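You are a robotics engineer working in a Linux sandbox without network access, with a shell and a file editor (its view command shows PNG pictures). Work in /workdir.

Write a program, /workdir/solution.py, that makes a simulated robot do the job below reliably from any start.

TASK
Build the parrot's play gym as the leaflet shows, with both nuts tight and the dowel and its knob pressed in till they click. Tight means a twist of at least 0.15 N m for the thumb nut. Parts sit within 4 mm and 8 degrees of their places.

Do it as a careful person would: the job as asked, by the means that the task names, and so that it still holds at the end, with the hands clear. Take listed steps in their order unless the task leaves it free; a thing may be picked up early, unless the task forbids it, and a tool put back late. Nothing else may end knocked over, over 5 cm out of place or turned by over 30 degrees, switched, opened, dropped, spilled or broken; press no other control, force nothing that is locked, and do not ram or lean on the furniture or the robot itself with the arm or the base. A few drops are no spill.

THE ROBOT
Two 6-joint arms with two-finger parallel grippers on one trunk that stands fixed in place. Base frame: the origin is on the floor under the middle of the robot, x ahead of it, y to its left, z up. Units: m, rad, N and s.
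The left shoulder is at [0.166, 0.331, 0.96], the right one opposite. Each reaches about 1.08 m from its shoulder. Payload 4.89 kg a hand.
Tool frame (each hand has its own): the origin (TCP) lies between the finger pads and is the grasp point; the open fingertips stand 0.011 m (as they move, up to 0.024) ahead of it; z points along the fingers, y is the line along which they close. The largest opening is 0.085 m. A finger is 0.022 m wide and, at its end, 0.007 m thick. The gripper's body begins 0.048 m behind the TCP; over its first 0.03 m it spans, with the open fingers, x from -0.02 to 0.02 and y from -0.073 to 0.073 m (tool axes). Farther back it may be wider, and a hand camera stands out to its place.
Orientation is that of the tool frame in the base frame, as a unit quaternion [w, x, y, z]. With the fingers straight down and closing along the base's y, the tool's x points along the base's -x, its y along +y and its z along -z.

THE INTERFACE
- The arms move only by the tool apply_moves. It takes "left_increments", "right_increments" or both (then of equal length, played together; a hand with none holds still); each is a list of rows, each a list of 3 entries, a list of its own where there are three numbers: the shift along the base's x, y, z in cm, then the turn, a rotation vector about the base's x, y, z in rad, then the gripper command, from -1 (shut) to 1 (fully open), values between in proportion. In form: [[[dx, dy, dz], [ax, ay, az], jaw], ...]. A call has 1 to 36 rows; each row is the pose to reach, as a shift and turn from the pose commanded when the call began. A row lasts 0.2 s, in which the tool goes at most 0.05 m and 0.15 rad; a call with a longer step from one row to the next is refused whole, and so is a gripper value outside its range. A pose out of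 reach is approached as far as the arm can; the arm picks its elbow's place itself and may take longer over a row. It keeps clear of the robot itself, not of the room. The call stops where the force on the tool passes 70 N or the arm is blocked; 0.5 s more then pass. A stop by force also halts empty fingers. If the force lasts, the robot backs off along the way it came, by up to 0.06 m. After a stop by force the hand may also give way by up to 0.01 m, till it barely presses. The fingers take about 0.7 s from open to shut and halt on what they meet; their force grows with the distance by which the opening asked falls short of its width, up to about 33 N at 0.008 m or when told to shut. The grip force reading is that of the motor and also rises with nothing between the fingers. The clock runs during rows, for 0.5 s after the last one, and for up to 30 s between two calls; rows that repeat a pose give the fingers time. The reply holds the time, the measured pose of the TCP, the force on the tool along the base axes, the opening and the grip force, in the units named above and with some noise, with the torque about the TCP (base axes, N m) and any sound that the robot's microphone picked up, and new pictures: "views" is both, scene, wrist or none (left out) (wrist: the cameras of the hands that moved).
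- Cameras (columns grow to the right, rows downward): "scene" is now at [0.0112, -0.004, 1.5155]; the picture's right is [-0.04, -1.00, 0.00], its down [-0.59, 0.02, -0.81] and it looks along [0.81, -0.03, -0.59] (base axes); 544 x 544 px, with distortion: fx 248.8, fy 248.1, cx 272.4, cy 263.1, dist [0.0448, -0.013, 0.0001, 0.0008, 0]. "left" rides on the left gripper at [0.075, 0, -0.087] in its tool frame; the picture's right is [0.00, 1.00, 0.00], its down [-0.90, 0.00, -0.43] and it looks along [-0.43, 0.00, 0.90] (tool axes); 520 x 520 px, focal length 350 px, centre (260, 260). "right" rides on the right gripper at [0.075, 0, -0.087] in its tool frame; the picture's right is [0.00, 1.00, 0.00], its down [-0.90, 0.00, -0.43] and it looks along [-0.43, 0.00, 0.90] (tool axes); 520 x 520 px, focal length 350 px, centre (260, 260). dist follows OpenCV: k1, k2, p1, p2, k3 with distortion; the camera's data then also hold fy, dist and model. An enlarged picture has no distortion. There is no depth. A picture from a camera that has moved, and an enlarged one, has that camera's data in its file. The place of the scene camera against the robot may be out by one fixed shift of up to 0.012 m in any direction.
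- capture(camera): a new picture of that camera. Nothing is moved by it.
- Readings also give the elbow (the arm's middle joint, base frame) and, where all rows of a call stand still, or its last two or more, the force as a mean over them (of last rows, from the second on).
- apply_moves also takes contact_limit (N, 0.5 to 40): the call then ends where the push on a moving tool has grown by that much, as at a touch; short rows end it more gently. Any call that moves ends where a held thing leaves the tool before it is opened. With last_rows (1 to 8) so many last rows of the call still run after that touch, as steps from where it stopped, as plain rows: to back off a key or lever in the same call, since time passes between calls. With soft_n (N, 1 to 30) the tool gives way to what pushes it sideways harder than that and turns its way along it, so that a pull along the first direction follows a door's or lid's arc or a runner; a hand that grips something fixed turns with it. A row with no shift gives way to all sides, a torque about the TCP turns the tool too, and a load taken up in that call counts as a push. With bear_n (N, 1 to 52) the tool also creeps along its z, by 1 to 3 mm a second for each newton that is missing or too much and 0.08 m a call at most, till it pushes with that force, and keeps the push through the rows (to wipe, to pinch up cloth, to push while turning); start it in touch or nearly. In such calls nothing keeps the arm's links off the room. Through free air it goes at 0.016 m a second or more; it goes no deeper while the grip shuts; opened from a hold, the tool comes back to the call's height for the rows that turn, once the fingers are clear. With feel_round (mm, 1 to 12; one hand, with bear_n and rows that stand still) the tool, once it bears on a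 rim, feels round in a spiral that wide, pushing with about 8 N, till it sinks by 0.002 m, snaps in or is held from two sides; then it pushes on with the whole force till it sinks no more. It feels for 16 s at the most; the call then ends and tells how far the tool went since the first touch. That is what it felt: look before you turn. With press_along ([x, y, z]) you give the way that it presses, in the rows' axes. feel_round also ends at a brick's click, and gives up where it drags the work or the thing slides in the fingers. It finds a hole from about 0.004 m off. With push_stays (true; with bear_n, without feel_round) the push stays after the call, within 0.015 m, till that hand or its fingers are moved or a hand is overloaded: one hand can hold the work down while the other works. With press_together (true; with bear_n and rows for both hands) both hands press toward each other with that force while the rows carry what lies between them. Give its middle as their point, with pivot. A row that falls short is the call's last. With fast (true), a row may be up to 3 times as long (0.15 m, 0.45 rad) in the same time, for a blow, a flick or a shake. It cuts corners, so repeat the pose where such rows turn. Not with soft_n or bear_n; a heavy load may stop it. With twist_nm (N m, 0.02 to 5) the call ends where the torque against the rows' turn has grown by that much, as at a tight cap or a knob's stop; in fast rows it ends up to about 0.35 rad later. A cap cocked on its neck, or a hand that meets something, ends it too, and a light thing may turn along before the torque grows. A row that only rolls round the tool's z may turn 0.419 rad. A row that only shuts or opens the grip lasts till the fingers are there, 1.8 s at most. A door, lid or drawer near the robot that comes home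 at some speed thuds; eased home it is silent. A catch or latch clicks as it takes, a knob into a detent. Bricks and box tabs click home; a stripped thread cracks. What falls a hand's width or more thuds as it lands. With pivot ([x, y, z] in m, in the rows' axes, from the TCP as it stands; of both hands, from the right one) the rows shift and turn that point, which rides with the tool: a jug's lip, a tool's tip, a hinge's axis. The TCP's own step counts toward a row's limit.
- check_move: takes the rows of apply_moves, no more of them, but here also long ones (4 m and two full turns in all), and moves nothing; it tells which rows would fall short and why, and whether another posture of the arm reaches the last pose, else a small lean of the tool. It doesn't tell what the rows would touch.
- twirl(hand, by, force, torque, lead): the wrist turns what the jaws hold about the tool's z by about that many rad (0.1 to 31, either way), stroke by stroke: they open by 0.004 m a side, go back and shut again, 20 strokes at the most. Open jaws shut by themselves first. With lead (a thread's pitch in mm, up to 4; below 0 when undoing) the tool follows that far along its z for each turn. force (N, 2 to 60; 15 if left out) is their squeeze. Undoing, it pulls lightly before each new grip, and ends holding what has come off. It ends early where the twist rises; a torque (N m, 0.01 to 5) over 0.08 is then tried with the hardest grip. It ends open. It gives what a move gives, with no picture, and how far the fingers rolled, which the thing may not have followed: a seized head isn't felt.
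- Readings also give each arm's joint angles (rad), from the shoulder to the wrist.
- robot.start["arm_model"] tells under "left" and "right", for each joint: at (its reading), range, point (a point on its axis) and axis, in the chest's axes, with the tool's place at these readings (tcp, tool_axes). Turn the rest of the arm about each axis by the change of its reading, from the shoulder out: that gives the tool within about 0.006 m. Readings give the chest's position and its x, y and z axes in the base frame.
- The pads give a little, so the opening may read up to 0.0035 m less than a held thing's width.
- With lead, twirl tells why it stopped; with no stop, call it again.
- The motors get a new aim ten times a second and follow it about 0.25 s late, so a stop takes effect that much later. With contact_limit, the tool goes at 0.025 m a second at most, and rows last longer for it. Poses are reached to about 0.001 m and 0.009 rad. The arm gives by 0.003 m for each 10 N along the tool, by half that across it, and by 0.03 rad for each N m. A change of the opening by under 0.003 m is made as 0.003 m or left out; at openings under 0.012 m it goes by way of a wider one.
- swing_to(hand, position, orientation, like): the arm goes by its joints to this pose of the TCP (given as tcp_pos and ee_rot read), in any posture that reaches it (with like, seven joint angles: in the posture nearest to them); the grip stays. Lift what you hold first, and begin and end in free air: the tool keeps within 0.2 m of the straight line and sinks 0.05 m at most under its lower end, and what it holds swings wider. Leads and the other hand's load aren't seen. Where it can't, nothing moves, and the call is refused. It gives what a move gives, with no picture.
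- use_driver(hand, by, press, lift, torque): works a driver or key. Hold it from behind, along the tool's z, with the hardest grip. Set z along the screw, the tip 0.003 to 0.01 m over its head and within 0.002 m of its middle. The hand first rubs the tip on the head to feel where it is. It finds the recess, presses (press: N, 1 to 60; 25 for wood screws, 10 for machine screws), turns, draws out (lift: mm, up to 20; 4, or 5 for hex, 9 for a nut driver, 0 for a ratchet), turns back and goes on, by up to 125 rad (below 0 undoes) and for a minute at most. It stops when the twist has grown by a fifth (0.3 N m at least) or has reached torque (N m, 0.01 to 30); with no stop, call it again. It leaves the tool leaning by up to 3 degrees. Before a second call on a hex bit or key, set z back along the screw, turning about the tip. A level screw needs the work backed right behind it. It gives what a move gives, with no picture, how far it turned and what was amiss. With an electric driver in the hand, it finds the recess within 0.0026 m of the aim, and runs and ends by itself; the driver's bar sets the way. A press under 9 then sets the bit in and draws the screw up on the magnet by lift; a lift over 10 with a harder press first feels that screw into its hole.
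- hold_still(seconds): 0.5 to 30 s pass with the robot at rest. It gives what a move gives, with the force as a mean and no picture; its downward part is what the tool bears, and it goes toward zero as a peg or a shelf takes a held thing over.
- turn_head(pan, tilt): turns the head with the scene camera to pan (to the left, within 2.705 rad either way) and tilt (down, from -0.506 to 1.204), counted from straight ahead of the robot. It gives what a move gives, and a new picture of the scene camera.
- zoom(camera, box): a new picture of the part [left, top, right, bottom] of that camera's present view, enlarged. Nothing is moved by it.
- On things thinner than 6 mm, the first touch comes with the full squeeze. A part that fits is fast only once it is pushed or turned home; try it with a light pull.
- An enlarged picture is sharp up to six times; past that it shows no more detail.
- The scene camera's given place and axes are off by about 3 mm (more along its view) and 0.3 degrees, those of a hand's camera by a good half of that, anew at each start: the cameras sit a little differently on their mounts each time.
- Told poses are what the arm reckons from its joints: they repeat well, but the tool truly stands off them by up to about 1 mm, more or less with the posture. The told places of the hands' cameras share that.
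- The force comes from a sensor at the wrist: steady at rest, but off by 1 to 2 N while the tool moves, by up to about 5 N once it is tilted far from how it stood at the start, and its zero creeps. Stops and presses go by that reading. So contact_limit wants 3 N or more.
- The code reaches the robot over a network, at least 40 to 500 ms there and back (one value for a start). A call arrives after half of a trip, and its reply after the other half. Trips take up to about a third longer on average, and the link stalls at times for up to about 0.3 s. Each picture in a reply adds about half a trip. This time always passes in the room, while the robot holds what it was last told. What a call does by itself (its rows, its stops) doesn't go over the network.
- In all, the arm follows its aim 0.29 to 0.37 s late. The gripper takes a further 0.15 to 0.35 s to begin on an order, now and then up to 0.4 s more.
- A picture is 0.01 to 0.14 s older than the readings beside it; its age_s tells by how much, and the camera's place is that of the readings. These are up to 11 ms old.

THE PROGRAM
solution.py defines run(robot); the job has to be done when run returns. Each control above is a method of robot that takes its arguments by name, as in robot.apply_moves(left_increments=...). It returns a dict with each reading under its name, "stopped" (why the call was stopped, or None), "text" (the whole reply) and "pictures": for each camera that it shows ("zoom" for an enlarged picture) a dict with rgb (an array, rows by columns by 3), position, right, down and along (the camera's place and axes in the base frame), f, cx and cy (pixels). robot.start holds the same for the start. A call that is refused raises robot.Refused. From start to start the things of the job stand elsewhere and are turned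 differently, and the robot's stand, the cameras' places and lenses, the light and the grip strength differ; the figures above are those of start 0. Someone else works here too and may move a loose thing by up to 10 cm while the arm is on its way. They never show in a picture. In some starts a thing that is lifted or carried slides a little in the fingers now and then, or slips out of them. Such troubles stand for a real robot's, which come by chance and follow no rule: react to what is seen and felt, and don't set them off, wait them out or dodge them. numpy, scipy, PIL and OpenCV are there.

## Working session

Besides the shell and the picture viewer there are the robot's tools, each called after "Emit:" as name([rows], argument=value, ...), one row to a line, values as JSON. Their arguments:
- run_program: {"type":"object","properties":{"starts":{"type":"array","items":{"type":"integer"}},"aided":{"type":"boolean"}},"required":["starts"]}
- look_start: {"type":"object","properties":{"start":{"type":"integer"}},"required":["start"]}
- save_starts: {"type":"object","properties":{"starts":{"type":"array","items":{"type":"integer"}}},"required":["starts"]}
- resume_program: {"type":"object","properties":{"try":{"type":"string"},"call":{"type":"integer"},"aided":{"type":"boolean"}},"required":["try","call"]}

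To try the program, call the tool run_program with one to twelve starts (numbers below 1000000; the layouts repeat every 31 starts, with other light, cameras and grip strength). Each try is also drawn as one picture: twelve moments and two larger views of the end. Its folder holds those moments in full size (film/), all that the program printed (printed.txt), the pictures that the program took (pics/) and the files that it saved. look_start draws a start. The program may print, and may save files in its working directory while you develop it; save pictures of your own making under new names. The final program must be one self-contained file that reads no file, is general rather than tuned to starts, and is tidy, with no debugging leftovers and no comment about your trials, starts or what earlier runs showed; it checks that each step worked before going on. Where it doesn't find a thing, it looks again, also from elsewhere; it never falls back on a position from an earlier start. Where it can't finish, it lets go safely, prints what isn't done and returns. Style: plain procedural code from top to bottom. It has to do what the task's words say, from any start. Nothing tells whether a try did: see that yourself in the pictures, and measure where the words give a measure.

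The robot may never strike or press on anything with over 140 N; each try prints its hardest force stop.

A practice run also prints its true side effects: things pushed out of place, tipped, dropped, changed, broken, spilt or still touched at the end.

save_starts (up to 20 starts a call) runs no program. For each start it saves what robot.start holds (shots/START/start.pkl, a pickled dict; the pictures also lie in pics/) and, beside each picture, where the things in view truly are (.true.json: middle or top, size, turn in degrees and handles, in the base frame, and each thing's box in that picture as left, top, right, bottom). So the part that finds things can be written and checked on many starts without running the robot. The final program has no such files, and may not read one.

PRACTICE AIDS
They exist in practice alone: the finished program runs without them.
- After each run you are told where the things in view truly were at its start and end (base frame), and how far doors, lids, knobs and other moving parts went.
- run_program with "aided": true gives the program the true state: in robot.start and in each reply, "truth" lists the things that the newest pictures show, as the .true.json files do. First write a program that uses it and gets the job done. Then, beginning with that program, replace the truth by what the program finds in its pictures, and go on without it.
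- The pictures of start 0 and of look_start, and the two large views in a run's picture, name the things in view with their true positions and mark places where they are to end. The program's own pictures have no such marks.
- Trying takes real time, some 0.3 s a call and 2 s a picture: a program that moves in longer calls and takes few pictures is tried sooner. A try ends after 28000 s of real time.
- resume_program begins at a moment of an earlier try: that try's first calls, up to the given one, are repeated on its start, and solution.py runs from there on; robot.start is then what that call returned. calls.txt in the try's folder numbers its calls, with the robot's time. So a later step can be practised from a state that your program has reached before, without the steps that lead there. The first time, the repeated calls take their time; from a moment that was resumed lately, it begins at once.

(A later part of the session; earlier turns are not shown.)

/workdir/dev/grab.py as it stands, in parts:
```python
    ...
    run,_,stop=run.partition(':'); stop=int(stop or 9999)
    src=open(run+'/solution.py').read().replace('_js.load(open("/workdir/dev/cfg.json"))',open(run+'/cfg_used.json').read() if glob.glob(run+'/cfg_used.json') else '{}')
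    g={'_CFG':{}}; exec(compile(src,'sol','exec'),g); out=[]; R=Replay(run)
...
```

```bash
cd /workdir; cat src/80_handling.py src/85_fitting.py src/90_job.py
```

```text
# ---------------------------------------------------------------- taking and placing

def feel_along(hand, poses, limit):
    """Run through poses until the tool meets something; True if it did."""
    return play(hand, poses, contact_limit=limit) is not None


def take(name, plan):
    """Pick the part up; False if it lies otherwise than was planned for."""
    hand, thing, source = plan["hand"], THINGS[name], plan["source"]
    opening = plan["width"] + source["gap"]
    JOB["jaw"][hand] = min(opening, JOB["jaw"][hand])
    travel(hand, plan["hover"])
    if not sight(look(hand), name):
        thing["doubt"] = THINGS[thing["on"] or name]["doubt"] = True
        raise Mishap(f"the {name} is not where it was")
    change = thing["T"] @ inverse(source["T"])
    at, hover = change @ plan["take"], change @ plan["hover"]
    if gap_between(at, plan["take"]) > 0.04:
        source = dict(source, T=thing["T"], gripped=change @ source["gripped"], others=solids([name]))
        if not in_reach(hand, at) or access(hand, source, at, plan["width"])[0] is None:
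            return False
    JOB["jaw"][hand] = opening
    glide(hand, line(tool(hand), hover) + [hover] * 2)
    if not feel_along(hand, line(hover, at, 0.005) + [at], 7):
        set_jaw(hand, 0.0)
    width = float(reading(hand, "opening"))
    if JOB["jaw"][hand] == 0 and -0.004 < width - plan["width"] < 0.002:
        thing.update(hand=hand, width=width,
                     in_hand=inverse(tool(hand)) @ at @ inverse(plan["leave"]) @ plan["target"]["T"])
        if not feel_along(hand, line(at, shifted(at, Z * source["lift"]), 0.004), 18):
            thing["on"] = None
            return True
    thing.update(hand=None, doubt=True)
    set_jaw(hand, opening)
    go_straight(hand, hover)
    raise Mishap(f"the fingers did not get the {name} up")


def size_up(hand, name, built_in):
    """Measure the held part, and what it is to go onto, in one picture."""
    thing, view = THINGS[name], look(hand)
    fit_in_hand(view, name)
    held = [(thing["shape"], thing["T"], MM)]
    if built_in and not fit_base(view, held):
        raise Mishap("the base is not where it was")
    for mate in thing["mates"] if built_in else ():
        fit_mate(view, mate, held)


def line_up(hand, name, goal, height, built_in):
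    """Carry the part to a height over its goal, with a look on the way in case it has slid down."""
    thing = THINGS[name]
    travel(hand, drawn_in(hand, goal(height + SLIDE) @ inverse(thing["in_hand"])))
    size_up(hand, name, built_in)
    for allowed in (0.002, 0.002, 0.0025, 0.003):
        T = goal(height) @ inverse(thing["in_hand"])
        JOB["aim"][hand] = tool(hand)
        if not in_reach(hand, shifted(T, -0.003 * T[:3, 2])):
            raise Mishap(f"the {name} has shifted too far in the fingers")
        over = shifted(T, Z * max(0.0, tool(hand)[2, 3] - T[2, 3]) / 2)
        if feel_along(hand, line(tool(hand), over, 0.005) + line(over, T, 0.005) + [T], 6):
            go_straight(hand, shifted(tool(hand), Z * 0.015))
        size_up(hand, name, built_in)
        if farthest(thing["shape"], goal(height), thing["T"]) < allowed:
            return
    raise Mishap(f"the {name} cannot be lined up")


def lower(hand, name, goal, top, entry, limit):
    """Lower the part towards its goal until it meets something; returns how far it stays short."""
    thing, heights, height = THINGS[name], [top, top], top
    while height > -4 * MM:
        height -= 1.3 * MM if height < 6 * MM or -5 * MM < height - entry < 3 * MM else 3.5 * MM
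        heights.append(height)
    feel_along(hand, [goal(height) @ inverse(thing["in_hand"]) for height in heights], limit)
    return thing["T"][2, 3] - goal(0.0)[2, 3]


def let_go(hand, name):
    """Open the fingers and draw the hand away from the part."""
    thing = THINGS[name]
    thing.update(hand=None, last=thing["T"])
    opening = thing["width"] + FINGER_GAP
    set_jaw(hand, opening)
    away = way_out(hand, tool(hand), opening, [(thing["shape"], thing["T"], 0.0)], solids([name]))[0]
    go_straight(hand, shifted(tool(hand), -0.05 * tool(hand)[:3, 2]) if away is None else away, 0.012)


def lay_down(name, T):
    """Put the held part down at a resting pose."""
    thing, hand = THINGS[name], THINGS[name]["hand"]

    def goal(height):
        return shifted(T, Z * height)

    line_up(hand, name, goal, HOVER, False)
    lower(hand, name, goal, HOVER, 0.0, 3.5)
    let_go(hand, name)
    thing["T"] = T


def regard_as(name, plan):
    """Of the held part's like turns, go by the one that the plan has chosen."""
    THINGS[name]["in_hand"] = inverse(plan["leave"]) @ plan["target"]["T"]
    check_hold(plan["hand"])


def put_aside(name):
    """Lay the held part down wherever its grip allows."""
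    plan = plan_shift(name)
    if plan is None:
        raise Mishap(f"there is no place to lay the {name} down")
    regard_as(name, plan)
    lay_down(name, plan["target"]["T"])


def remoteness(T):
    """How far the farther post stands from the shoulder on its side, with the base at the pose T."""
    holes = apply(T, np.c_[POST_HOLES, (0, 0)] * MM)
    return max(EASY_REACH, *np.hypot(holes[:, 0] - 0.06, np.abs(holes[:, 1]) - 0.42))


def best_shift(cost, others):
    """A clear shift of the base that lowers the cost of its pose without crowding other things much; or None."""
    shape, start = THINGS["base"]["shape"], THINGS["base"]["T"]
    berth = max(MM, room(shape, start, others, 0.007) - MM)

    def burden(shift):
        T = shifted(start, shift)
        return cost(T) + 0.2 * np.linalg.norm(shift) - sum(room(shape, T, [solid], 0.025) for solid in others)

    shifts = [(burden(shift), *shift) for shift in box(np.arange(-0.1, 0.05, 0.01), np.arange(-0.08, 0.09, 0.01), [0])
              if cost(shifted(start, shift)) < cost(start) - 0.012]
    worst = burden(0 * X) - 0.008
    return next((np.array(shift) for value, *shift in sorted(shifts) if value < worst
                 and all(room(shape, T, others, berth) >= berth for T in line(start, shifted(start, shift), 0.008))), None)


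def on_strip(pitch):
    """The tool pose with a fingertip in each of the base's two slots."""
    tips = np.array([*np.mean(LADDER_SLOTS, 0), BASE_TOP - 5.5 + 11 * np.sin(np.radians(pitch))]) * MM
    return THINGS["base"]["T"] @ pointing(tips, 0, pitch) @ pose(-Z * reach_of_tips(STRIP))


def slide_base(cost):
    """Slide the base to a pose of less cost, held by the strip between its empty slots; False if that can't be done."""
    base, opening = THINGS["base"], STRIP + 0.0055
    riders = [name for name in ORDER if THINGS[name]["on"] == "base"]
    others = solids(["base", *riders])
    shift = None if any(THINGS[name]["kind"] == "side" for name in riders) else best_shift(cost, others)
    holds = [] if shift is None else [
        (pose_costs(hand, on_strip(pitch), 0.08), hand, pitch) for hand in HANDS for pitch in range(0, 40, 5)
        if all(in_reach(hand, T) and hand_room(hand, T, opening, others, 0.005) >= 0.005
               for T in line(on_strip(pitch), shifted(on_strip(pitch), shift), 0.015))]
    if not holds or min(holds)[0] == np.inf:
        return False
    _, hand, pitch = min(holds)
    JOB["jaw"][hand] = opening
    travel(hand, shifted(on_strip(pitch), Z * 0.04))
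    if not fit_base(look(hand)):
        raise Mishap("the base is not where it was")
    go_straight(hand, shifted(on_strip(pitch), Z * 0.012), 0.01)
    feel_along(hand, line(tool(hand), on_strip(pitch), 0.002) + [on_strip(pitch)], 5)
    set_jaw(hand, 0.0)
    at = tool(hand)
    if abs(reading(hand, "opening") - STRIP) < 0.004:
        feel_along(hand, line(at, shifted(at, shift), 0.004) + [shifted(at, shift)], 25)
        settle("base", shifted(base["T"], (tool(hand) - at)[:3, 3] * [1, 1, 0]))
    set_jaw(hand, opening)
    go_straight(hand, shifted(tool(hand), Z * 0.04), 0.01)
    if not fit_base(look(hand)):
        raise Mishap("the base has not come along")
    return True


# ---------------------------------------------------------------- building in

def short_of_seat(name):
    return THINGS[name]["T"][2, 3] - seat_pose(name)[2, 3]


def bear_down(hand, force, **options):
    """Push straight down with this force."""
    play(hand, [JOB["aim"][hand]] * 7, bear_n=force, press_along=[0, 0, -1], **options)


def ease_off(hand):
    """Take the push off again: the arm's aim has crept on beyond the tool while it pushed."""
    for _ in range(5):
        push = reading(hand, "wrist_force")[2] - JOB["free force"][hand]
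        if push > 14:
            bear_down(hand, 6)
        elif push > 2:
            play(hand, [shifted(JOB["aim"][hand], Z * push * 0.5 * MM)] * 2)
    JOB["aim"][hand] = tool(hand)


def press_home(hand, forces):
    """Push down ever harder until a click is heard."""
    for force in forces:
        if not JOB["clicked"]:
            bear_down(hand, force)
    ease_off(hand)


def press_top(name):
    """Press on the part's top with the shut fingertips, held as upright as the reach allows."""
    thing, others = THINGS[name], solids([name, *THINGS[name]["mates"]])
    top = apply(thing["T"], thing["shape"]["high"] * Z)
    poses = [(hand, pointing(top, yaw, pitch) @ pose(-Z * reach_of_tips(0.0)))
             for hand in HANDS for yaw in range(-180, 180, 15) for pitch in range(0, 35, 4)]
    for hand, T in sorted(poses, key=lambda pair: pose_costs(*pair, LIFT_OFF) + 40 * pair[1][2, 2]):
        if pose_costs(hand, T, LIFT_OFF) < np.inf and hand_room(hand, shifted(T, -0.012 * Z), 0.0, others, 0.004) >= 0.004:
            set_jaw(hand, 0.0)
            travel(hand, shifted(T, Z * LIFT_OFF))
            feel_along(hand, line(tool(hand), shifted(T, -0.01 * Z), 0.002), 5)
            press_home(hand, (25, 40, 52))
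            go_straight(hand, shifted(T, Z * LIFT_OFF))
            return


def swing_limits(hand, name, T, opening):
    """How far (rad) the tool can swing about the nut's axis from the pose T, clockwise and back."""
    others, axis, limits = solids([name]), seat_pose(name)[:3, 3], []
    for way in (-1, 1):
        angle = 0.0
        while angle < 2.0:
            U = turned(T, way * (angle + 0.06) * Z, axis)
            if posture(hand, U)["stretch"] > MAX_STRETCH - 0.008 or hand_room(hand, U, opening, others, 2 * MM) < LEAST_ROOM:
                break
            angle += 0.06
        limits.append(way * angle)
    return limits


def arc(T, axis, start, end, step=0.12):
    return [turned(T, angle * Z, axis) for angle in np.linspace(start, end, int(abs(end - start) / step) + 2)[1:]]


def tighten(hand, name):
    """Run the held nut down its stud, stroke by stroke, until it bears a twist; False if it never does."""
    thing, opening = THINGS[name], THINGS[name]["width"] + FINGER_GAP
    axis, T = seat_pose(name)[:3, 3], tool(hand)
    grip = shifted(T, -Z * max(0.0, short_of_seat(name) - 2 * MM))
    end, start = swing_limits(hand, name, grip, opening)
    angle, turns = 0.0, 0.0
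    for _ in range(int(10 * 2 * np.pi / (start - end)) if start - end > 0.3 else 0):
        stopped = play(hand, arc(T, axis, angle, end), twist_nm=NUT_TWIST)
        reached = turn_between(T, tool(hand))[2]
        if stopped:
            reached -= 0.1
            play(hand, arc(T, axis, reached + 0.1, reached, 0.03) + [turned(T, reached * Z, axis)] * 2)
        twist = reading(hand, "wrist_torque")[2]
        turns += (angle - reached) / (2 * np.pi)
        thing.update(hand=None, on="base", T=seat_pose(name, max(0.0, thing["stop"] - turns * MM)))
        set_jaw(hand, opening)
        if stopped and twist - reading(hand, "wrist_torque")[2] > NUT_TWIST - 0.03:
            return True
        T, angle = grip, start
        glide(hand, arc(T, axis, reached, start))
        set_jaw(hand, 0.0)
        thing.update(hand=hand, in_hand=inverse(tool(hand)) @ thing["T"])
        check_hold(hand)
    return False


def thread_on(hand, name):
    """Find the dowel's tip with the held part's bore, trying round about if need be; False if it isn't found."""
    thing = THINGS[name]
    heights = thing["entry"] - np.arange(-3 * MM, min(12 * MM, thing["entry"] - thing["stop"]), 1.3 * MM)
    for offset in [0 * X, *lathe([(3 * MM, 0)], 6), *lathe([(6 * MM, 0)], 12)]:
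        poses = [shifted(seat_pose(name, height), offset) @ inverse(thing["in_hand"]) for height in heights]
        if feel_along(hand, line(tool(hand), poses[0], 0.003) + poses, 5):
            bear_down(hand, 8)
            ease_off(hand)
        if short_of_seat(name) < thing["entry"] - 4 * MM:
            return True
        go_straight(hand, shifted(tool(hand), Z * 0.005))
    return False


def work_in(hand, name):
    """Lower the lined-up part to its seat, feeling for the way in if it is held up; False if it stays out."""
    thing = THINGS[name]
    enough, top, threaded = thing["stop"] + 1.5 * MM, thing["entry"] + HOVER, "dowel" in thing["mates"]
    if threaded:
        if not thread_on(hand, name):
            return False
        top = short_of_seat(name)
    lower(hand, name, functools.partial(seat_pose, name), top, thing["entry"], 5)
    if short_of_seat(name) > enough:
        bear_down(hand, 10)
    if short_of_seat(name) > enough and not threaded:
        bear_down(hand, 12, feel_round=4)
    ease_off(hand)
    return short_of_seat(name) < max(enough, thing["entry"] - 5 * MM)


def press_dowel(hand):
    """Press the held dowel home; hard only if the fingers have room to slide down to its collar."""
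    thing, T = THINGS["dowel"], tool(hand)
    fingertips = apply(T, hand_shapes(in_mm(thing["width"]))[0]["cloud"])[:, 2].min()
    low = shifted(T, Z * (seat_pose("dowel")[2, 3] + 0.004 - fingertips))
    backed = in_reach(hand, low) and hand_room(hand, low, thing["width"], solids(), LEAST_ROOM) >= LEAST_ROOM
    press_home(hand, (18, 30, 42, 52) if backed else (16,))


def insert(name):
    """Bring the held part to its seat."""
    thing, hand = THINGS[name], THINGS[name]["hand"]
    JOB["clicked"] = False
    line_up(hand, name, functools.partial(seat_pose, name), thing["entry"] + HOVER, True)
    if not work_in(hand, name):
        out = shifted(tool(hand), Z * max(0.0, thing["entry"] + HOVER - short_of_seat(name)))
        if not feel_along(hand, line(tool(hand), out, 0.004), 18):
            raise Mishap(f"the {name} does not go in")


def make_fast(name):
    """Tighten or press home the part that is at its seat, if it is of that kind, and let go of it."""
    thing, hand = THINGS[name], THINGS[name]["hand"]
    if thing["kind"] == "nut":
        if hand is None:
            thing["T"], seat = seat_pose(name, max(0.0, short_of_seat(name))), dict(seat_site(name), lift=0.0)
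            plan = choose_grip(seat, seat)
            if not (plan and take(name, plan)):
                raise Mishap(f"there is no grip for turning the {name}")
            hand = plan["hand"]
        thing["fast"] = tighten(hand, name)
    if hand:
        if thing["kind"] == "dowel":
            press_dowel(hand)
        thing.update(T=seat_pose(name, max(0.0, short_of_seat(name))), on="base")
        let_go(hand, name)
    if thing["kind"] in ("dowel", "knob"):
        if not JOB["clicked"]:
            press_top(name)
        thing["fast"] = JOB["clicked"]


def true_up(name):
    """Take the dowel by its top or by its knob and set it upright, for it can lean in its hole."""
    thing = THINGS[name]
    for _ in range(3):
        off = see_top(name)
        if np.linalg.norm(off) < 0.002:
            return
        place = site(name, thing["T"], 0.0, solids([name, "dowel"]))
        for costs in place["costs"].values():
            costs[place["at"][..., 2, 3] < THINGS["base"]["T"][2, 3] + 0.135] = np.inf
        plan = choose_grip(place, place)
        if plan is None:
            raise Mishap(f"there is no grip for setting the {name} upright")
        hand, at, opening = plan["hand"], plan["take"], plan["width"] + FINGER_GAP
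        travel(hand, plan["hover"])
        set_jaw(hand, opening)
        if not feel_along(hand, line(tool(hand), at, 0.005) + [at], 7):
            set_jaw(hand, 0.0)
            play(hand, line(at, shifted(at, -off), MM) + [shifted(at, -off)] * 2)
            set_jaw(hand, opening)
            thing["T"] = THINGS["base"]["T"] @ thing["seat"]
        go_straight(hand, shifted(plan["hover"], -off), 0.012)


# ---------------------------------------------------------------- the job

def fetch(name):
    """Pick the part up with a grip that takes it to its seat, or else bring it nearer to that; True if it is held."""
    thing = THINGS[name]
    if thing["T"] is None:
        thing["sought"] = False
        raise Mishap(f"the {name} is nowhere to be seen")
    plan = plan_move(name, solids([name])) or plan_shift(name, source_site(name, solids([name]))) or plan_askew(name)
    if plan:
        if take(name, plan) and not plan["final"]:
            lay_down(name, plan["target"]["T"])
    elif not slide_base(lambda T: -room(thing["shape"], thing["T"], [(shapes()["base"], T, 0.0)], 0.03)):
        for near in THINGS.values():
            if near["T"] is not None and not near["on"] and near["kind"] in KINDS:
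                near["doubt"] = np.linalg.norm((near["T"] - thing["T"])[:3, 3]) < 0.08
        raise Mishap(f"there is no grip for the {name}")
    return thing["hand"] is not None


def seated(name):
    """Whether the part is in its seat, and wants no more than to be made fast."""
    thing = THINGS[name]
    return (thing["on"] == "base" and short_of_seat(name) < thing["stop"] + 0.0028
            and (thing["stop"] > 0 or np.linalg.norm(turn_between(thing["T"], seat_pose(name))) < np.radians(6)))


def check_seat(name):
    """Make sure that the part is at home: by its click if it has one, else by looking."""
    thing = THINGS[name]
    if thing["kind"] in ("dowel", "knob") and thing["fast"]:
        thing["T"] = seat_pose(name)
        return
    at_hand = [hand for hand in HANDS if gap_between(tool(hand), PARKED[hand]) > 0.5]
    if not (at_hand and inspect(look(at_hand[0]), name)):
        view = look_at(apply(seat_pose(name), thing["shape"]["skin"]))
        if not (view and inspect(view, name)):
            thing["fast"] = False
            raise Mishap(f"the {name} is not at home in its seat")
    if thing["stop"] > 0 and not thing["fast"]:
        raise Mishap(f"the {name} is not fast")


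def advance(name, mishaps):
    """Bring the part one stage nearer to being built in; True once it is seen to be."""
    thing = THINGS[name]
    if thing["hand"]:
        seat = seat_site(name)
        plan = mishaps % 2 and choose_grip(seat, seat)
        if not plan:
            put_aside(name)
            return False
        regard_as(name, plan)
    elif not seated(name) and not fetch(name):
        return False
    if thing["hand"]:
        insert(name)
    if thing["hand"] or not thing["fast"]:
        make_fast(name)
    check_seat(name)
    if thing["kind"] in ("dowel", "knob"):
        attempt(true_up, name)
    return True


def fetch_early(name):
    """Bring a loose part nearer now if the parts that go in before it would bar the way to it."""
    thing = THINGS[name]
    for _ in range(6):
        try:
            if thing["hand"]:
                put_aside(name)
            if thing["on"] or thing["T"] is None:
                return
            later = plan_move(name, foreseen(name, meanwhile=False))
            if later and later["cost"] < AWKWARD:
                return
            plan = plan_move(name, solids([name]), straight=False)
            if not later:
                plan = plan or plan_askew(name)
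            if not plan or later and plan["cost"] + 2 > later["cost"]:
                return
            if take(name, plan):
                lay_down(name, plan["target"]["T"])
                return
        except Mishap as mishap:
            print(mishap)
            take_stock()


def build_in(name):
    """Keep at a part until it is built in; False if mishaps keep that from it."""
    mishaps = 0
    for _ in range(16):
        try:
            if advance(name, mishaps):
                THINGS[name]["done"] = True
                return True
        except Mishap as mishap:
            print(mishap)
            mishaps += 1
            if mishaps > 7:
                break
            take_stock()
    return False


def draw_base_near():
    if remoteness(THINGS["base"]["T"]) > LONG_REACH:
        slide_base(remoteness)


def build():
    survey()
    attempt(draw_base_near)
    for name in ORDER:
        fetch_early(name)
    for _ in range(len(ORDER) + 8):
        JOB["tiles"] = take_stock()
        attempt(draw_base_near)
        undone = [name for name in ORDER if not THINGS[name]["done"]]
        if not undone or not build_in(undone[0]):
            return


def set_down_here(name):
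    """Lower the held part onto whatever is under it, and let go."""
    hand = THINGS[name]["hand"]
    drop = apply(THINGS[name]["T"], THINGS[name]["shape"]["cloud"])[:, 2].min() - JOB["table"]
    feel_along(hand, line(tool(hand), shifted(tool(hand), -Z * drop), 0.004), 4)
    let_go(hand, name)


def clear_away():
    """Lay down what is still held and take the hands out of the way."""
    for hand in HANDS:
        for lay in (put_aside, set_down_here):
            if held_by(hand):
                attempt(lay, held_by(hand))
        attempt(park, hand)


def attempt(step, *arguments):
    try:
        step(*arguments)
    except (Mishap, JOB["robot"].Refused) as trouble:
        print(trouble)


def run(robot):
    set_up(robot)
    attempt(build)
    clear_away()
    undone = [name for name in ORDER if not THINGS[name]["done"]]
    print("Not built in: " + ", ".join(undone) if undone else "The play gym is built.")
```

```bash
cd /workdir; sed -i "s|open(run+'/cfg_used.json').read() if|open(run+'/cfg_used.json').read().strip() if|" dev/grab.py; (OMP_NUM_THREADS=1 nohup python dev/grab.py runs/024_start13 > /tmp/g13.txt 2>&1 &) ; (OMP_NUM_THREADS=1 nohup python dev/grab.py runs/024_start10 runs/024_start3 > /tmp/g10.txt 2>&1 &); sleep 20; cat /tmp/g13.txt /tmp/g10.txt; cat src/70_planning.py
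```

```text
# ---------------------------------------------------------------- choosing grips

@functools.lru_cache(maxsize=None)
def grips(kind_name):
    """The ways to hold a kind of part: tool poses in the part's frame, their widths and their costs."""
    shape, found = shapes()[kind_name], []
    aside = 2 if kind_name == "nut" else 7           # a nut's knurled rim creeps off the edge of a pad
    offsets = np.array(list(itertools.product((0, -aside, aside), [0], (3.5, 5, 7, 11, 17))))
    pad = box(np.arange(-10, 11, 2.5), (1, -1), -np.arange(1, 37, 2.5))
    for point, closing, width, extra in KINDS[kind_name]["pinches"]:
        down = unit(closing * closing[2] - Z)
        for angle in range(-180, 180, 10):
            start = frame(np.cross(closing, down), closing, down, np.array(point) * MM) @ spin(Y, angle)
            touch, bite = [depth_outside(shape, apply(start, (offsets[:, None] + pad * [1, y, 1]).reshape(-1, 3) * MM))
                           .min(1).reshape(len(offsets), -1) < 0 for y in (width / 2 - 0.4, width / 2 + 0.9)]
            for offset, touched in zip(offsets[~bite.any(1)], touch[~bite.any(1)]):
                if touched.sum() >= 4:
                    spread = np.sqrt(pad[touched][:, [0, 2]].var(0).sum())
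                    found.append((start @ pose(offset * MM - Z * reach_of_tips(width * MM)), width * MM,
                                  extra + 4 / (spread + 0.5) + 0.03 * abs(offset[0]) + 1.5 / offset[2]))
    return [np.array(column) for column in zip(*found)]


def grips_of(name):
    """The ways to hold a part; while it is held, only the one."""
    thing = THINGS[name]
    if thing["hand"] is None:
        return grips(thing["kind"])
    return inverse(thing["in_hand"])[None], np.array([thing["width"]]), np.zeros(1)


def pose_costs(hand, at, lift):
    """How awkward tool poses are, from which the tool must also rise by lift; inf where out of reach."""
    stance = posture(hand, at)
    stretch = np.maximum(stance["stretch"], posture(hand, shifted(at, Z * lift))["stretch"])
    tilt = np.degrees(np.arccos(np.clip(-at[..., 2, 2], -1, 1)))
    cost = ((tilt / 50) ** 2 + np.maximum(0, stretch - 0.775) / 0.04 + 0.15 * np.abs(stance["roll"])
            + 0.8 * np.maximum(0, at[..., 2, 0]))
    return np.where((stretch < MAX_STRETCH - 0.002) & (tilt < 76), cost, np.inf)


def foreseen(name, meanwhile=True):
    """What will stand about when this part's turn comes; with meanwhile, also what stands about until then."""
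    earlier = [part for part in ORDER[:ORDER.index(name)] if not THINGS[part]["done"]]
    return (solids([name] + ([] if meanwhile else earlier))
            + [(THINGS[part]["shape"], seat_pose(part), 0.0) for part in earlier])


def site(name, T, lift, others, skew=0):
    """A pose among other solids at which the part is to be taken or left, with a first cost of each grip and turn.

    With a skew (degrees) the fingers come down that far askew, and turn the part as they close."""
    thing, (held, widths, _) = THINGS[name], grips_of(name)
    gripped, gap = turned(T, Z * np.radians(skew), apply(T, thing["shape"]["middle"])), FINGER_GAP + 0.6 * MM * abs(skew)
    flips = KINDS[thing["kind"]]["flips"][:None if lean(T) > 45 or thing["hand"] else 1]
    at = np.vstack([gripped @ KINDS[thing["kind"]]["turns"] @ flip for flip in flips])[None] @ held[:, None]
    lowest = (at[..., 2, 3] + reach_of_tips(widths)[:, None] * at[..., 2, 2] - 0.011 * np.abs(at[..., 2, 0])
              - ((widths[:, None] + gap) / 2 + 0.007) * np.abs(at[..., 2, 1]))
    floor = apply(T, thing["shape"]["cloud"])[:, 2].min()
    if thing["kind"] in ("perch", "rung"):
        floor = level_under(at[..., :3, 3] + 0.02 * at[..., :3, 2])
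    over_floor = (lowest - floor) / MM
    usable = (over_floor > 1.5) & (at[..., 2, 2] < -0.2)
    costs = {hand: np.full(usable.shape, np.inf) for hand in HANDS}
    for hand in [thing["hand"]] if thing["hand"] else HANDS:
        costs[hand][usable] = pose_costs(hand, at[usable], lift) + 0.5 * np.maximum(0, 2.5 - over_floor[usable])
    return dict(name=name, T=T, gripped=gripped, gap=gap, lift=lift, others=others, at=at, costs=costs, hovers={})


def way_out(hand, at, opening, part, others, spare=AMPLE_ROOM):
    """A clear way for the open hand from the part: the pose where it ends and its clearance."""
    best = (None, 0.0)
    for way in (-at[:3, 2], unit(Z - at[:3, 2]), Z):
        least = spare
        for distance in np.arange(0.012, 0.2, 0.012):
            U = shifted(at, way * distance)
            least = hand_room(hand, U, opening, others, least) if in_reach(hand, U) else 0.0
            if least <= best[1] or min(room(shape, U, part, 2 * MM) for shape in hand_shapes(in_mm(opening))) < 2 * MM:
                break
            if distance > 0.03 and all(hand_room(hand, U, o, part + others, 0.01) >= 0.01 for o in (0.0, opening)):
                best = U, least
                break
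        if best[1] >= spare:
            break
    return best


def access(hand, place, at, width):
    """For the tool pose at which a part is held at a site: where the empty hand hovers, and the least clearance."""
    opening, others, shape = width + place["gap"], place["others"], THINGS[place["name"]]["shape"]
    part, gripped = [(shape, place["T"], 0.0)], [(shape, place["gripped"], 0.0)]
    if (room(hand_shapes(in_mm(width))[1], at, gripped, 2 * MM) < 2 * MM
            or min(room(piece, at, part, 2 * MM) for piece in hand_shapes(in_mm(opening))) < 2 * MM):
        return None, 0.0
    spare = hand_room(hand, at, opening, others, AMPLE_ROOM)
    for height in np.linspace(0, place["lift"], int(place["lift"] / 0.015) + 2):
        if spare > LEAST_ROOM:
            spare = hand_room(hand, shifted(at, Z * height), width, others, spare)
    return way_out(hand, at, opening, part, others, spare) if spare > LEAST_ROOM else (None, 0.0)


def check_site(place, hand, grip, turn):
    """Add to a first cost what the lack of room makes of it."""
    hover, spare = access(hand, place, place["at"][grip, turn], grips_of(place["name"])[1][grip])
    place["hovers"][hand, grip, turn] = hover
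    place["costs"][hand][grip, turn] += (AMPLE_ROOM - spare) / (3 * MM) if spare > LEAST_ROOM else np.inf


def totals(source, target):
    own = grips_of(source["name"])[2]
    return np.array([own + source["costs"][hand].min(1) + target["costs"][hand].min(1) for hand in HANDS])


def choose_grip(source, target, patience=8000):
    """The best hand and grip to bring the part from one site to the other, or None."""
    _, widths, own = grips_of(source["name"])
    total, best = totals(source, target), None
    for count in range(patience):
        side, grip = np.unravel_index(total.argmin(), total.shape)
        if total[side, grip] >= (best["cost"] - 0.01 * count if best else np.inf):
            break
        hand = HANDS[side]
        keys = [(hand, grip, place["costs"][hand][grip].argmin()) for place in (source, target)]
        unchecked = [(place, key) for place, key in zip((source, target), keys) if key not in place["hovers"]]
        if unchecked:
            check_site(unchecked[-1][0], *unchecked[-1][1])
            total[side, grip] = own[grip] + source["costs"][hand][grip].min() + target["costs"][hand][grip].min()
        else:
            best = dict(hand=hand, cost=total[side, grip], width=widths[grip], source=source, target=target,
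                        hover=source["hovers"][keys[0]], take=source["at"][keys[0][1:]],
                        leave=target["at"][keys[1][1:]])
    return best


def free_spots(name, others, count):
    """Roomy places on the table or on the bare base, where both hands can get at a part."""
    spots = box(np.arange(0.6, 0.95, 0.025), np.arange(-0.35, 0.36, 0.025), [0])
    spots[:, 2] = level_under(spots)
    spare = np.array([cv2.pointPolygonTest(JOB["table outline"], tuple(spot[:2]), True) - 0.03 for spot in spots])
    for shape, T, _ in others:
        rim = cv2.convexHull(apply(T, shape["cloud"])[:, :2].astype(np.float32))
        apart = np.array([-cv2.pointPolygonTest(rim, tuple(spot[:2]), True) for spot in spots])
        spare = np.minimum(spare, np.abs(apart) if shape is shapes()["base"] else apart)
    base = THINGS["base"]
    if THINGS[name]["shape"]["size"] < 0.05:
        holes = apply(base["T"], base["shape"]["points"][base["shape"]["owner"] < 0])
        spare = np.minimum(spare, np.linalg.norm(spots[:, None, :2] - holes[:, :2], axis=2).min(1) + 0.005)
    spare[np.linalg.norm(apply(inverse(base["T"]), spots)[:, None, :2] / MM - CUP_HOLES, axis=2).min(1) < 25] = 0
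    far = np.hypot(spots[:, 0] - 0.06, np.abs(spots[:, 1]) + 0.42)
    worth, chosen = np.where(spare > 0.022, np.minimum(spare, 0.045) - 0.12 * far, -np.inf), []
    while len(chosen) < count and worth.max() > -np.inf:
        chosen.append(spots[worth.argmax()])
        worth[np.linalg.norm(spots - chosen[-1], axis=1) < 0.06] = -np.inf
    return chosen


def rest_sites(name):
    """Sites at which the part can be laid down for a while."""
    thing, others = THINGS[name], foreseen(name)
    if name == "perch":
        for y in (-0.02, 0.01, -0.06):
            T = THINGS["base"]["T"] @ pose((-0.07, y, BASE_TOP * MM)) @ spin(Z, 90)
            if room(thing["shape"], shifted(T, Z * 0.006), others, 0.005) >= 0.005:
                yield site(name, T, LIFT_OFF, others)
    ways = resting(thing)[1:] if thing["kind"] in ("post", "dowel") else [
        way for way in resting(thing, thing["kind"] == "side") if lean(way[0]) < lean(thing["T"]) + 45]
    for spot, (rest, period) in itertools.product(free_spots(name, others, 6), ways):
        for yaw in np.arange(0, period or 1, 30):
            T = pose(spot) @ spin(Z, yaw) @ rest
            feet = apply(T, thing["shape"]["cloud"])
            steady = (level_under(feet) == spot[2]).all() and all(on_table(p, 0.03) for p in feet[::1 + len(feet) // 40])
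            if steady and room(thing["shape"], shifted(T, Z * 0.008), others, 0.007) >= 0.007:
                yield site(name, T, LIFT_OFF, others)


def seat_pose(name, height=0.0):
    """Where the part belongs, raised by a height, going by how the base and its mates truly stand."""
    thing, base = THINGS[name], THINGS["base"]["T"]
    T = base @ shifted(thing["seat"], Z * height)
    mates = [THINGS[mate] for mate in thing["mates"]]
    if not mates or not all(mate["done"] for mate in mates):
        return T
    anchors = [(thing["seat"][0, 3], mate["seat"][1, 3], thing["seat"][2, 3] + height) for mate in mates]
    found = np.array([apply(mate["T"] @ inverse(mate["seat"]), anchor) for mate, anchor in zip(mates, anchors)])
    yaw = np.degrees(np.arctan2(*(found[0] - found[-1])[1::-1])) - 90 if len(mates) > 1 else heading(T)
    return pose([*found.mean(0)[:2], T[2, 3]]) @ spin(Z, yaw)


def plan_detour(name, source, seat, best=None):
    """A plan that lays the part down where a better grip can be had, if that beats the best so far."""
    bounds = [(totals(source, rest).min() + totals(rest, seat).min(), rest) for rest in rest_sites(name)]
    for bound, rest in sorted(bounds, key=lambda pair: pair[0])[:25]:
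        if bound >= (best["cost"] - (not best["final"]) if best else np.inf):
            break
        first = choose_grip(source, rest, 800)
        second = first and choose_grip(rest, seat, 800)
        if second and (best is None or first["cost"] + second["cost"] < best["cost"]):
            best = dict(first, final=False, cost=first["cost"] + second["cost"])
    return best


def plan_shift(name, source=None):
    """A plan that lays the part down in the open and as near to upright as can be, to go on from there."""
    def bound(rest):
        return totals(source or rest, rest).min() + lean(rest["T"]) / 15

    plans = (choose_grip(source or rest, rest, 800) for rest in sorted(rest_sites(name), key=bound)[:25])
    return next((dict(plan, final=False) for plan in plans if plan), None)


def seat_site(name):
    """The part's seat as a site; a nut's grip has to leave the arm a good swing clockwise."""
    seat = site(name, seat_pose(name), THINGS[name]["entry"] + HOVER, foreseen(name, meanwhile=False))
    for costs in seat["costs"].values() if THINGS[name]["kind"] == "nut" else ():
        ahead = np.cumprod([np.roll(costs < np.inf, k, axis=1) for k in range(8)], axis=0).sum(0)
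        costs[:] = np.where(ahead > 3, costs + 0.25 * (8 - ahead), np.inf)
    return seat


def source_site(name, others):
    thing = THINGS[name]
    return site(name, thing["T"], thing["entry"] + HOVER if thing["on"] else LIFT_OFF, others)


def plan_move(name, others, straight=True):
    """How to fetch the part from among these solids to its seat, or else to a place from where that can be done."""
    source, seat = source_site(name, others), seat_site(name)
    best = choose_grip(source, seat) if straight else None
    best = best and dict(best, final=True)
    if best is None or best["cost"] > AWKWARD:
        best = plan_detour(name, source, seat, best)
    return best


def plan_askew(name):
    """A plan that brings a loose part into the open although the fingers can't get square to it."""
    thing, others = THINGS[name], solids([name])
    for skew in () if thing["on"] else (15, -15, 30, -30, 40, -40, 50, -50):
        source = site(name, thing["T"], LIFT_OFF, others, skew)
        free = all(room(thing["shape"], shifted(T, Z * 3 * MM), others, MM) >= MM
                   for T in line(thing["T"], source["gripped"]))
        plan = free and choose_grip(source, source, 800) and plan_shift(name, source)
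        if plan:
            return plan
    return None
```

```bash
cd /workdir; cat src/00_head.py src/40_motion.py
```

```text
"""Builds the parrot's play gym as its leaflet shows.

Every part has a shape model that is fitted to the edges in the pictures: to find it, to see how it
sits in the fingers, and to check it once it is built in. Grips and routes are chosen by reach and
by clearance from everything that has been seen.
"""
import functools
import itertools

import cv2
import numpy as np
from scipy.spatial import ConvexHull
from scipy.spatial.transform import Rotation

MM = 0.001
FULL_OPENING = 0.085
FINGER_GAP = 0.009                   # how much wider than a part the fingers open for it
LEAST_ROOM, AMPLE_ROOM = 0.0012, 0.007
HOVER = 0.008                        # how far a part hovers over its first touch while it is lined up
LIFT_OFF = 0.02
SLIDE = 0.02                         # how far a part may have slid down in the fingers unnoticed
AWKWARD = 6.0                        # the cost of a grip from which laying the part down first may pay
NUT_TWIST = 0.25                     # N m, well over the 0.15 that counts as tight
HANDS = ("left", "right")
CAMERAS = HANDS + ("scene",)
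BOARDS = ("base", "rack")
MAX_STRETCH = 0.806                  # shoulder to wrist; the arm is straight at 0.817
LINK_RADIUS = 0.055
EASY_REACH, LONG_REACH = 0.92, 0.965   # from a shoulder to the farther post
TABLE_GUESS = 0.74                   # the table's height until the hands' cameras have measured it
FOUND = 0.45                         # the likeness from which a thing counts as seen
SURE = 0.65                          # the likeness from which one picture is enough
X, Y, Z = np.eye(3)
MOVES = np.eye(6)                    # shifts along x, y, z, then turns about them
FLAT_MOVES = MOVES[[0, 1, 5]]

JOB = {}                             # the robot, its newest readings and its calibration
THINGS = {}                          # what is known of each thing, by name


class Mishap(Exception):
    """A step went wrong in a way that looking and trying again may mend."""


# ---------------------------------------------------------------- the arms

def call(action, **arguments):
    reply = getattr(JOB["robot"], action)(**arguments)
    if "left_tcp_pos" in reply:
        JOB["reading"] = reply
    JOB["clicked"] |= any(sound in str(reply.get("heard")) for sound in ("click", "snap"))
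    return reply


def other(hand):
    return HANDS[hand == "left"]


def reading(hand, what):
    return np.array(JOB["reading"][f"{hand}_{what}"], float)


def tool(hand):
    w, x, y, z = reading(hand, "ee_rot")
    return pose(reading(hand, "tcp_pos"), Rotation.from_quat([x, y, z, w]).as_rotvec())


def pointing(xyz, yaw=0.0, pitch=0.0):
    """A tool pose with the fingers down, tipped forward by pitch and swung left by yaw (degrees)."""
    return pose(xyz) @ spin(Z, yaw) @ spin(Y, 180 - pitch)


PARKED = {"left": pointing((0.42, 0.55, 1.12)), "right": pointing((0.42, -0.55, 1.12))}


def wrist_frame(hand, place, fingers):
    """For tool places and finger directions: the wrist's middle, the arm's plane and its fifth axis."""
    side = 1 if hand == "left" else -1
    wrist = place - 0.242 * fingers
    dx, dy = wrist[..., 0] - 0.06, wrist[..., 1] - 0.42 * side
    angle = np.arctan2(dy, dx) + side * np.arcsin(np.minimum(0.134 / np.hypot(dx, dy), 1))
    across = np.stack([-np.sin(angle), np.cos(angle), 0 * angle], -1)
    return wrist, across, unit(np.cross(fingers, across))


def posture(hand, T):
    """How the arm stands at tool poses T: its stretch, its last joint and where its links lie."""
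    side = 1 if hand == "left" else -1
    fingers, back = T[..., :3, 2], -T[..., :3, 0]
    wrist, across, fifth = wrist_frame(hand, T[..., :3, 3], fingers)
    shoulder, knuckle = np.array([0.06, 0.42 * side, 0.96]), wrist - 0.1 * fifth
    span = knuckle + 0.134 * side * across - shoulder
    stretch = np.linalg.norm(span, axis=-1)
    roll = np.arctan2((np.cross(fifth, back) * fingers).sum(-1), (fifth * back).sum(-1))
    on_span = (stretch ** 2 + 0.425 ** 2 - 0.392 ** 2) / (2 * stretch)
    elbow = (shoulder + unit(span) * on_span[..., None]
             + unit(np.cross(span, across)) * np.sqrt(np.maximum(0.425 ** 2 - on_span ** 2, 0))[..., None])
    forearm = unit(shoulder + span - elbow)
    fit = ((stretch > 0.24) & (np.abs((fingers * across).sum(-1)) < 0.88) & (np.abs(roll) < 2.97)
           & ((forearm * fifth).sum(-1) > -0.75) & ((forearm * fingers).sum(-1) > -0.6))
    return dict(stretch=np.where(fit, stretch, 9.0), roll=roll,
                chain=[wrist + 0.09 * fingers, wrist, knuckle, shoulder + span, elbow])


def in_reach(hand, T):
    return posture(hand, T)["stretch"] < MAX_STRETCH


def rolled(hand, place, fingers, roll):
    """The tool pose with this place, finger direction and angle of the last joint."""
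    fifth = wrist_frame(hand, place, fingers)[2]
    x = -(fifth * np.cos(roll) + np.cross(fingers, fifth) * np.sin(roll))
    return frame(x, np.cross(fingers, x), fingers, place)


def gap_between(A, B):
    """The distance between two poses, in rows."""
    return max(np.linalg.norm(A[:3, 3] - B[:3, 3]) / 0.04, np.linalg.norm(turn_between(A, B)) / 0.13)


def line(A, B, step=0.04):
    """Poses on the straight way from A to B, A left out."""
    shift, turn = B[:3, 3] - A[:3, 3], turn_between(A, B)
    count = int(max(np.linalg.norm(shift) / step, gap_between(A, B))) + 1
    return [shifted(turned(A, turn * k / count, A[:3, 3]), shift * k / count) for k in range(1, count + 1)]


def sweep(hand, A, B):
    """Poses from A to B, A left out, with the last joint turning evenly and so within its range."""
    rolls = [posture(hand, T)["roll"] for T in (A, B)]
    count = int(max(gap_between(A, B), abs(rolls[1] - rolls[0]) / 0.13)) + 1
    while True:
        poses = [rolled(hand, A[:3, 3] * (1 - t) + B[:3, 3] * t, unit(A[:3, 2] * (1 - t) + B[:3, 2] * t),
                        rolls[0] * (1 - t) + rolls[1] * t) for t in np.arange(1, count + 1) / count]
        worst = max(map(gap_between, [A] + poses, poses))
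        if worst < 1.1 or count > 150:
            return poses
        count = int(count * worst) + 1


def held_by(hand):
    return next((name for name, thing in THINGS.items() if thing["hand"] == hand), None)


def check_hold(hand, stopped=None):
    """Bring the held thing's pose up to date; if it has left the fingers, say so."""
    name = held_by(hand)
    if name is None:
        return
    thing = THINGS[name]
    thing["T"] = tool(hand) @ thing["in_hand"]
    if reading(hand, "opening") < 0.45 * thing["width"] or "left the tool" in (stopped or ""):
        thing.update(hand=None, last=thing["T"], T=None, on=None)
        JOB["jaw"][hand] = 0.0
        raise Mishap(f"the {name} has slipped out of the fingers")


def play(hand, poses, **options):
    """Run through tool poses; returns why the arm stopped early, or None."""
    jaw = float(np.clip(2 * JOB["jaw"][hand] / FULL_OPENING - 1, -1, 1))
    if gap_between(JOB["aim"][hand], poses[0]) > 1.1:
        poses = line(JOB["aim"][hand], poses[0]) + poses[1:]
    for first in range(0, len(poses), 35):
        aim, part = JOB["aim"][hand], poses[first:first + 35]
        rows = [[(100 * (T[:3, 3] - aim[:3, 3])).tolist(), turn_between(aim, T).tolist(), jaw] for T in part]
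        reply = call("apply_moves", **{hand + "_increments": rows}, **options)
        JOB["aim"][hand] = tool(hand) if reply["stopped"] else part[-1]
        check_hold(hand, reply["stopped"])
        if reply["stopped"]:
            return reply["stopped"]
    return None


def glide(hand, poses):
    """Run through poses in free air and come to rest at the last."""
    JOB["aim"][hand] = tool(hand)
    stopped = play(hand, poses + poses[-1:])
    if stopped:
        raise Mishap(f"the {hand} arm was stopped: {stopped}")
    JOB["free force"][hand] = reading(hand, "wrist_force")[2]


def go_straight(hand, T, step=0.02):
    glide(hand, line(tool(hand), T, step))


def set_jaw(hand, opening):
    JOB["jaw"][hand] = opening
    play(hand, [JOB["aim"][hand]])


# ---------------------------------------------------------------- clearance and routes

def solids(skip=()):
    """All that stands about, as (shape, pose, margin)."""
    return [(thing["shape"], thing["T"], 0.0) for name, thing in THINGS.items()
            if thing["T"] is not None and thing["hand"] is None and name not in skip]


def settle(name, T):
    """Give a thing its new pose; what stands on it goes along."""
    change = T @ inverse(THINGS[name]["T"])
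    for thing in THINGS.values():
        if thing["on"] == name and thing["T"] is not None:
            thing["T"] = change @ thing["T"]
    THINGS[name]["T"] = T


def near_depth(shape, T, points, limit):
    """How far the nearest of the points lies outside the shape, up to a limit."""
    points = (points - T[:3, 3]) @ T[:3, :3]
    points = points[((points > shape["low"] - limit) & (points < shape["high"] + limit)).all(1)]
    return min(limit, depth_outside(shape, points).min()) if len(points) else limit


def room(shape, T, others, limit):
    """The shape's clearance from the other solids, up to a limit."""
    skin, middle = apply(T, shape["skin"]), apply(T, shape["middle"])
    low, high = skin.min(0) - limit, skin.max(0) + limit
    for solid, U, _ in others:
        if np.linalg.norm(apply(U, solid["middle"]) - middle) < shape["size"] + solid["size"] + limit:
            cloud = apply(U, solid["cloud"])
            if (cloud.max(0) > low).all() and (cloud.min(0) < high).all():
                limit = near_depth(solid, U, skin, limit)
                if limit > 0:
                    limit = near_depth(shape, T, apply(U, solid["skin"]), limit)
                if limit <= 0:
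                    break
    return limit


def link_balls(hand, T):
    chain = posture(hand, T)["chain"]
    return np.vstack([np.linspace(a, b, 8 if b is chain[-1] else 3) for a, b in zip(chain, chain[1:])])


def hand_room(hand, T, opening, others, limit=0.02, load=None):
    """The clearance of the arm, the hand and its load (shape, pose in the hand) at the tool pose T."""
    balls = link_balls(hand, T)
    other_arm = np.vstack([link_balls(other(hand), PARKED[other(hand)]), PARKED[other(hand)][:3, 3]])
    limit = min(limit, balls[:, 2].min() - LINK_RADIUS - JOB["table"],
                balls[:, 1].min() - LINK_RADIUS - JOB["right end"],
                np.linalg.norm(balls[:, None] - other_arm, axis=2).min() - 3 * LINK_RADIUS)
    for shape, U, _ in others:
        if np.linalg.norm(balls - apply(U, shape["middle"]), axis=1).min() < shape["size"] + LINK_RADIUS + limit:
            limit = min(limit, near_depth(shape, U, balls, limit + 2 * LINK_RADIUS) - LINK_RADIUS)
    pads, body = hand_shapes(in_mm(opening))
    for shape, U in [(pads, T), (body, T)] + ([(load[0], T @ load[1])] if load else []):
        if limit > 0:
            limit = room(shape, U, others, limit)
    return min(limit, apply(T, body["cloud"])[:, 2].min() - JOB["table"] + 2 * MM)


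def drawn_in(hand, T):
    """The pose T, drawn towards the shoulder as far as its reach asks."""
    towards = unit([0.06 - T[0, 3], (0.42 if hand == "left" else -0.42) - T[1, 3], 0])
    for distance in np.arange(0, 0.3, 0.01):
        if posture(hand, shifted(T, towards * distance))["stretch"] < MAX_STRETCH - 0.01:
            return shifted(T, towards * distance)
    return T


def route(hand, goal, berths=(0.016,)):
    """Poses that lead to the goal clear of all that is known, in short steps if the berth is narrow; or None."""
    start, others, name = tool(hand), solids(), held_by(hand)
    load = (THINGS[name]["shape"], THINGS[name]["in_hand"]) if name else None
    opening = float(reading(hand, "opening"))

    def spare(T, limit):
        floor = [apply(T @ U, shape["cloud"])[:, 2].min() - JOB["table"]
                 for shape, U in [(hand_shapes(0)[0], np.eye(4))] + ([load] if load else [])]
        return min(hand_room(hand, T, opening, others, limit, load), *floor)

    ends = [(T[:3, 3], spare(T, 0.02) - 1.5 * MM) for T in (start, goal)]
    most = max(MAX_STRETCH + 0.005, posture(hand, start)["stretch"] + 0.002)

    def clear(poses, berth):
        if posture(hand, np.array(poses))["stretch"].max() > most:
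            return False
        dense = [T for A, B in zip([start] + poses, poses) for T in line(A, B, max(berth, 0.008))]
        for k in np.argsort(np.arange(len(dense)) * 0.618 % 1):
            need = min(berth, *[own + 0.1 * np.linalg.norm(dense[k][:3, 3] - end) for end, own in ends])
            if spare(dense[k], berth + MM) < need:
                return False
        return True

    def raised(T, z):
        return drawn_in(hand, shifted(T, Z * max(0.0, z - T[2, 3])))

    lowest = min(start[2, 3], goal[2, 3])
    plans = [[]] + [[raised(start, z), raised(goal, z)] for z in np.arange(lowest + 0.02, 1.22, 0.03)]
    luck = np.random.default_rng(0)
    for _ in range(80):
        a, b = [raised(shifted(T, luck.uniform([-0.12, -0.08, 0], [0.02, 0.08, 0])), T[2, 3] + luck.uniform(0, 0.25))
                for T in (start, goal)]
        middle = pointing((a[:3, 3] + b[:3, 3]) / 2 + luck.uniform([-0.2, -0.1, 0], [0, 0.1, 0.1]), 0, 20)
        plans.append([a, drawn_in(hand, middle), b] if luck.random() < 0.4 else [a, b])
    joins = [line] * bool(load) + [functools.partial(sweep, hand)]      # on a line, the load stays level
    for berth, plan, join in itertools.product(berths, plans, joins):
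        stops = [start] + plan + [goal]
        poses = [T for A, B in zip(stops, stops[1:]) if gap_between(A, B) > 1e-3 or B is goal for T in join(A, B)]
        if clear(poses, berth):
            return poses if berth > 0.01 else [T for A, B in zip([start] + poses, poses) for T in line(A, B, 0.015)]
    return None


def travel(hand, goal):
    if goal is not PARKED[hand]:
        park(other(hand))
    poses = route(hand, goal, (0.016, 0.008, 0.003))
    if poses is None:
        raise Mishap(f"the {hand} arm finds no clear way")
    glide(hand, poses)


def park(hand):
    if gap_between(tool(hand), PARKED[hand]) > 0.5:
        travel(hand, PARKED[hand])
```

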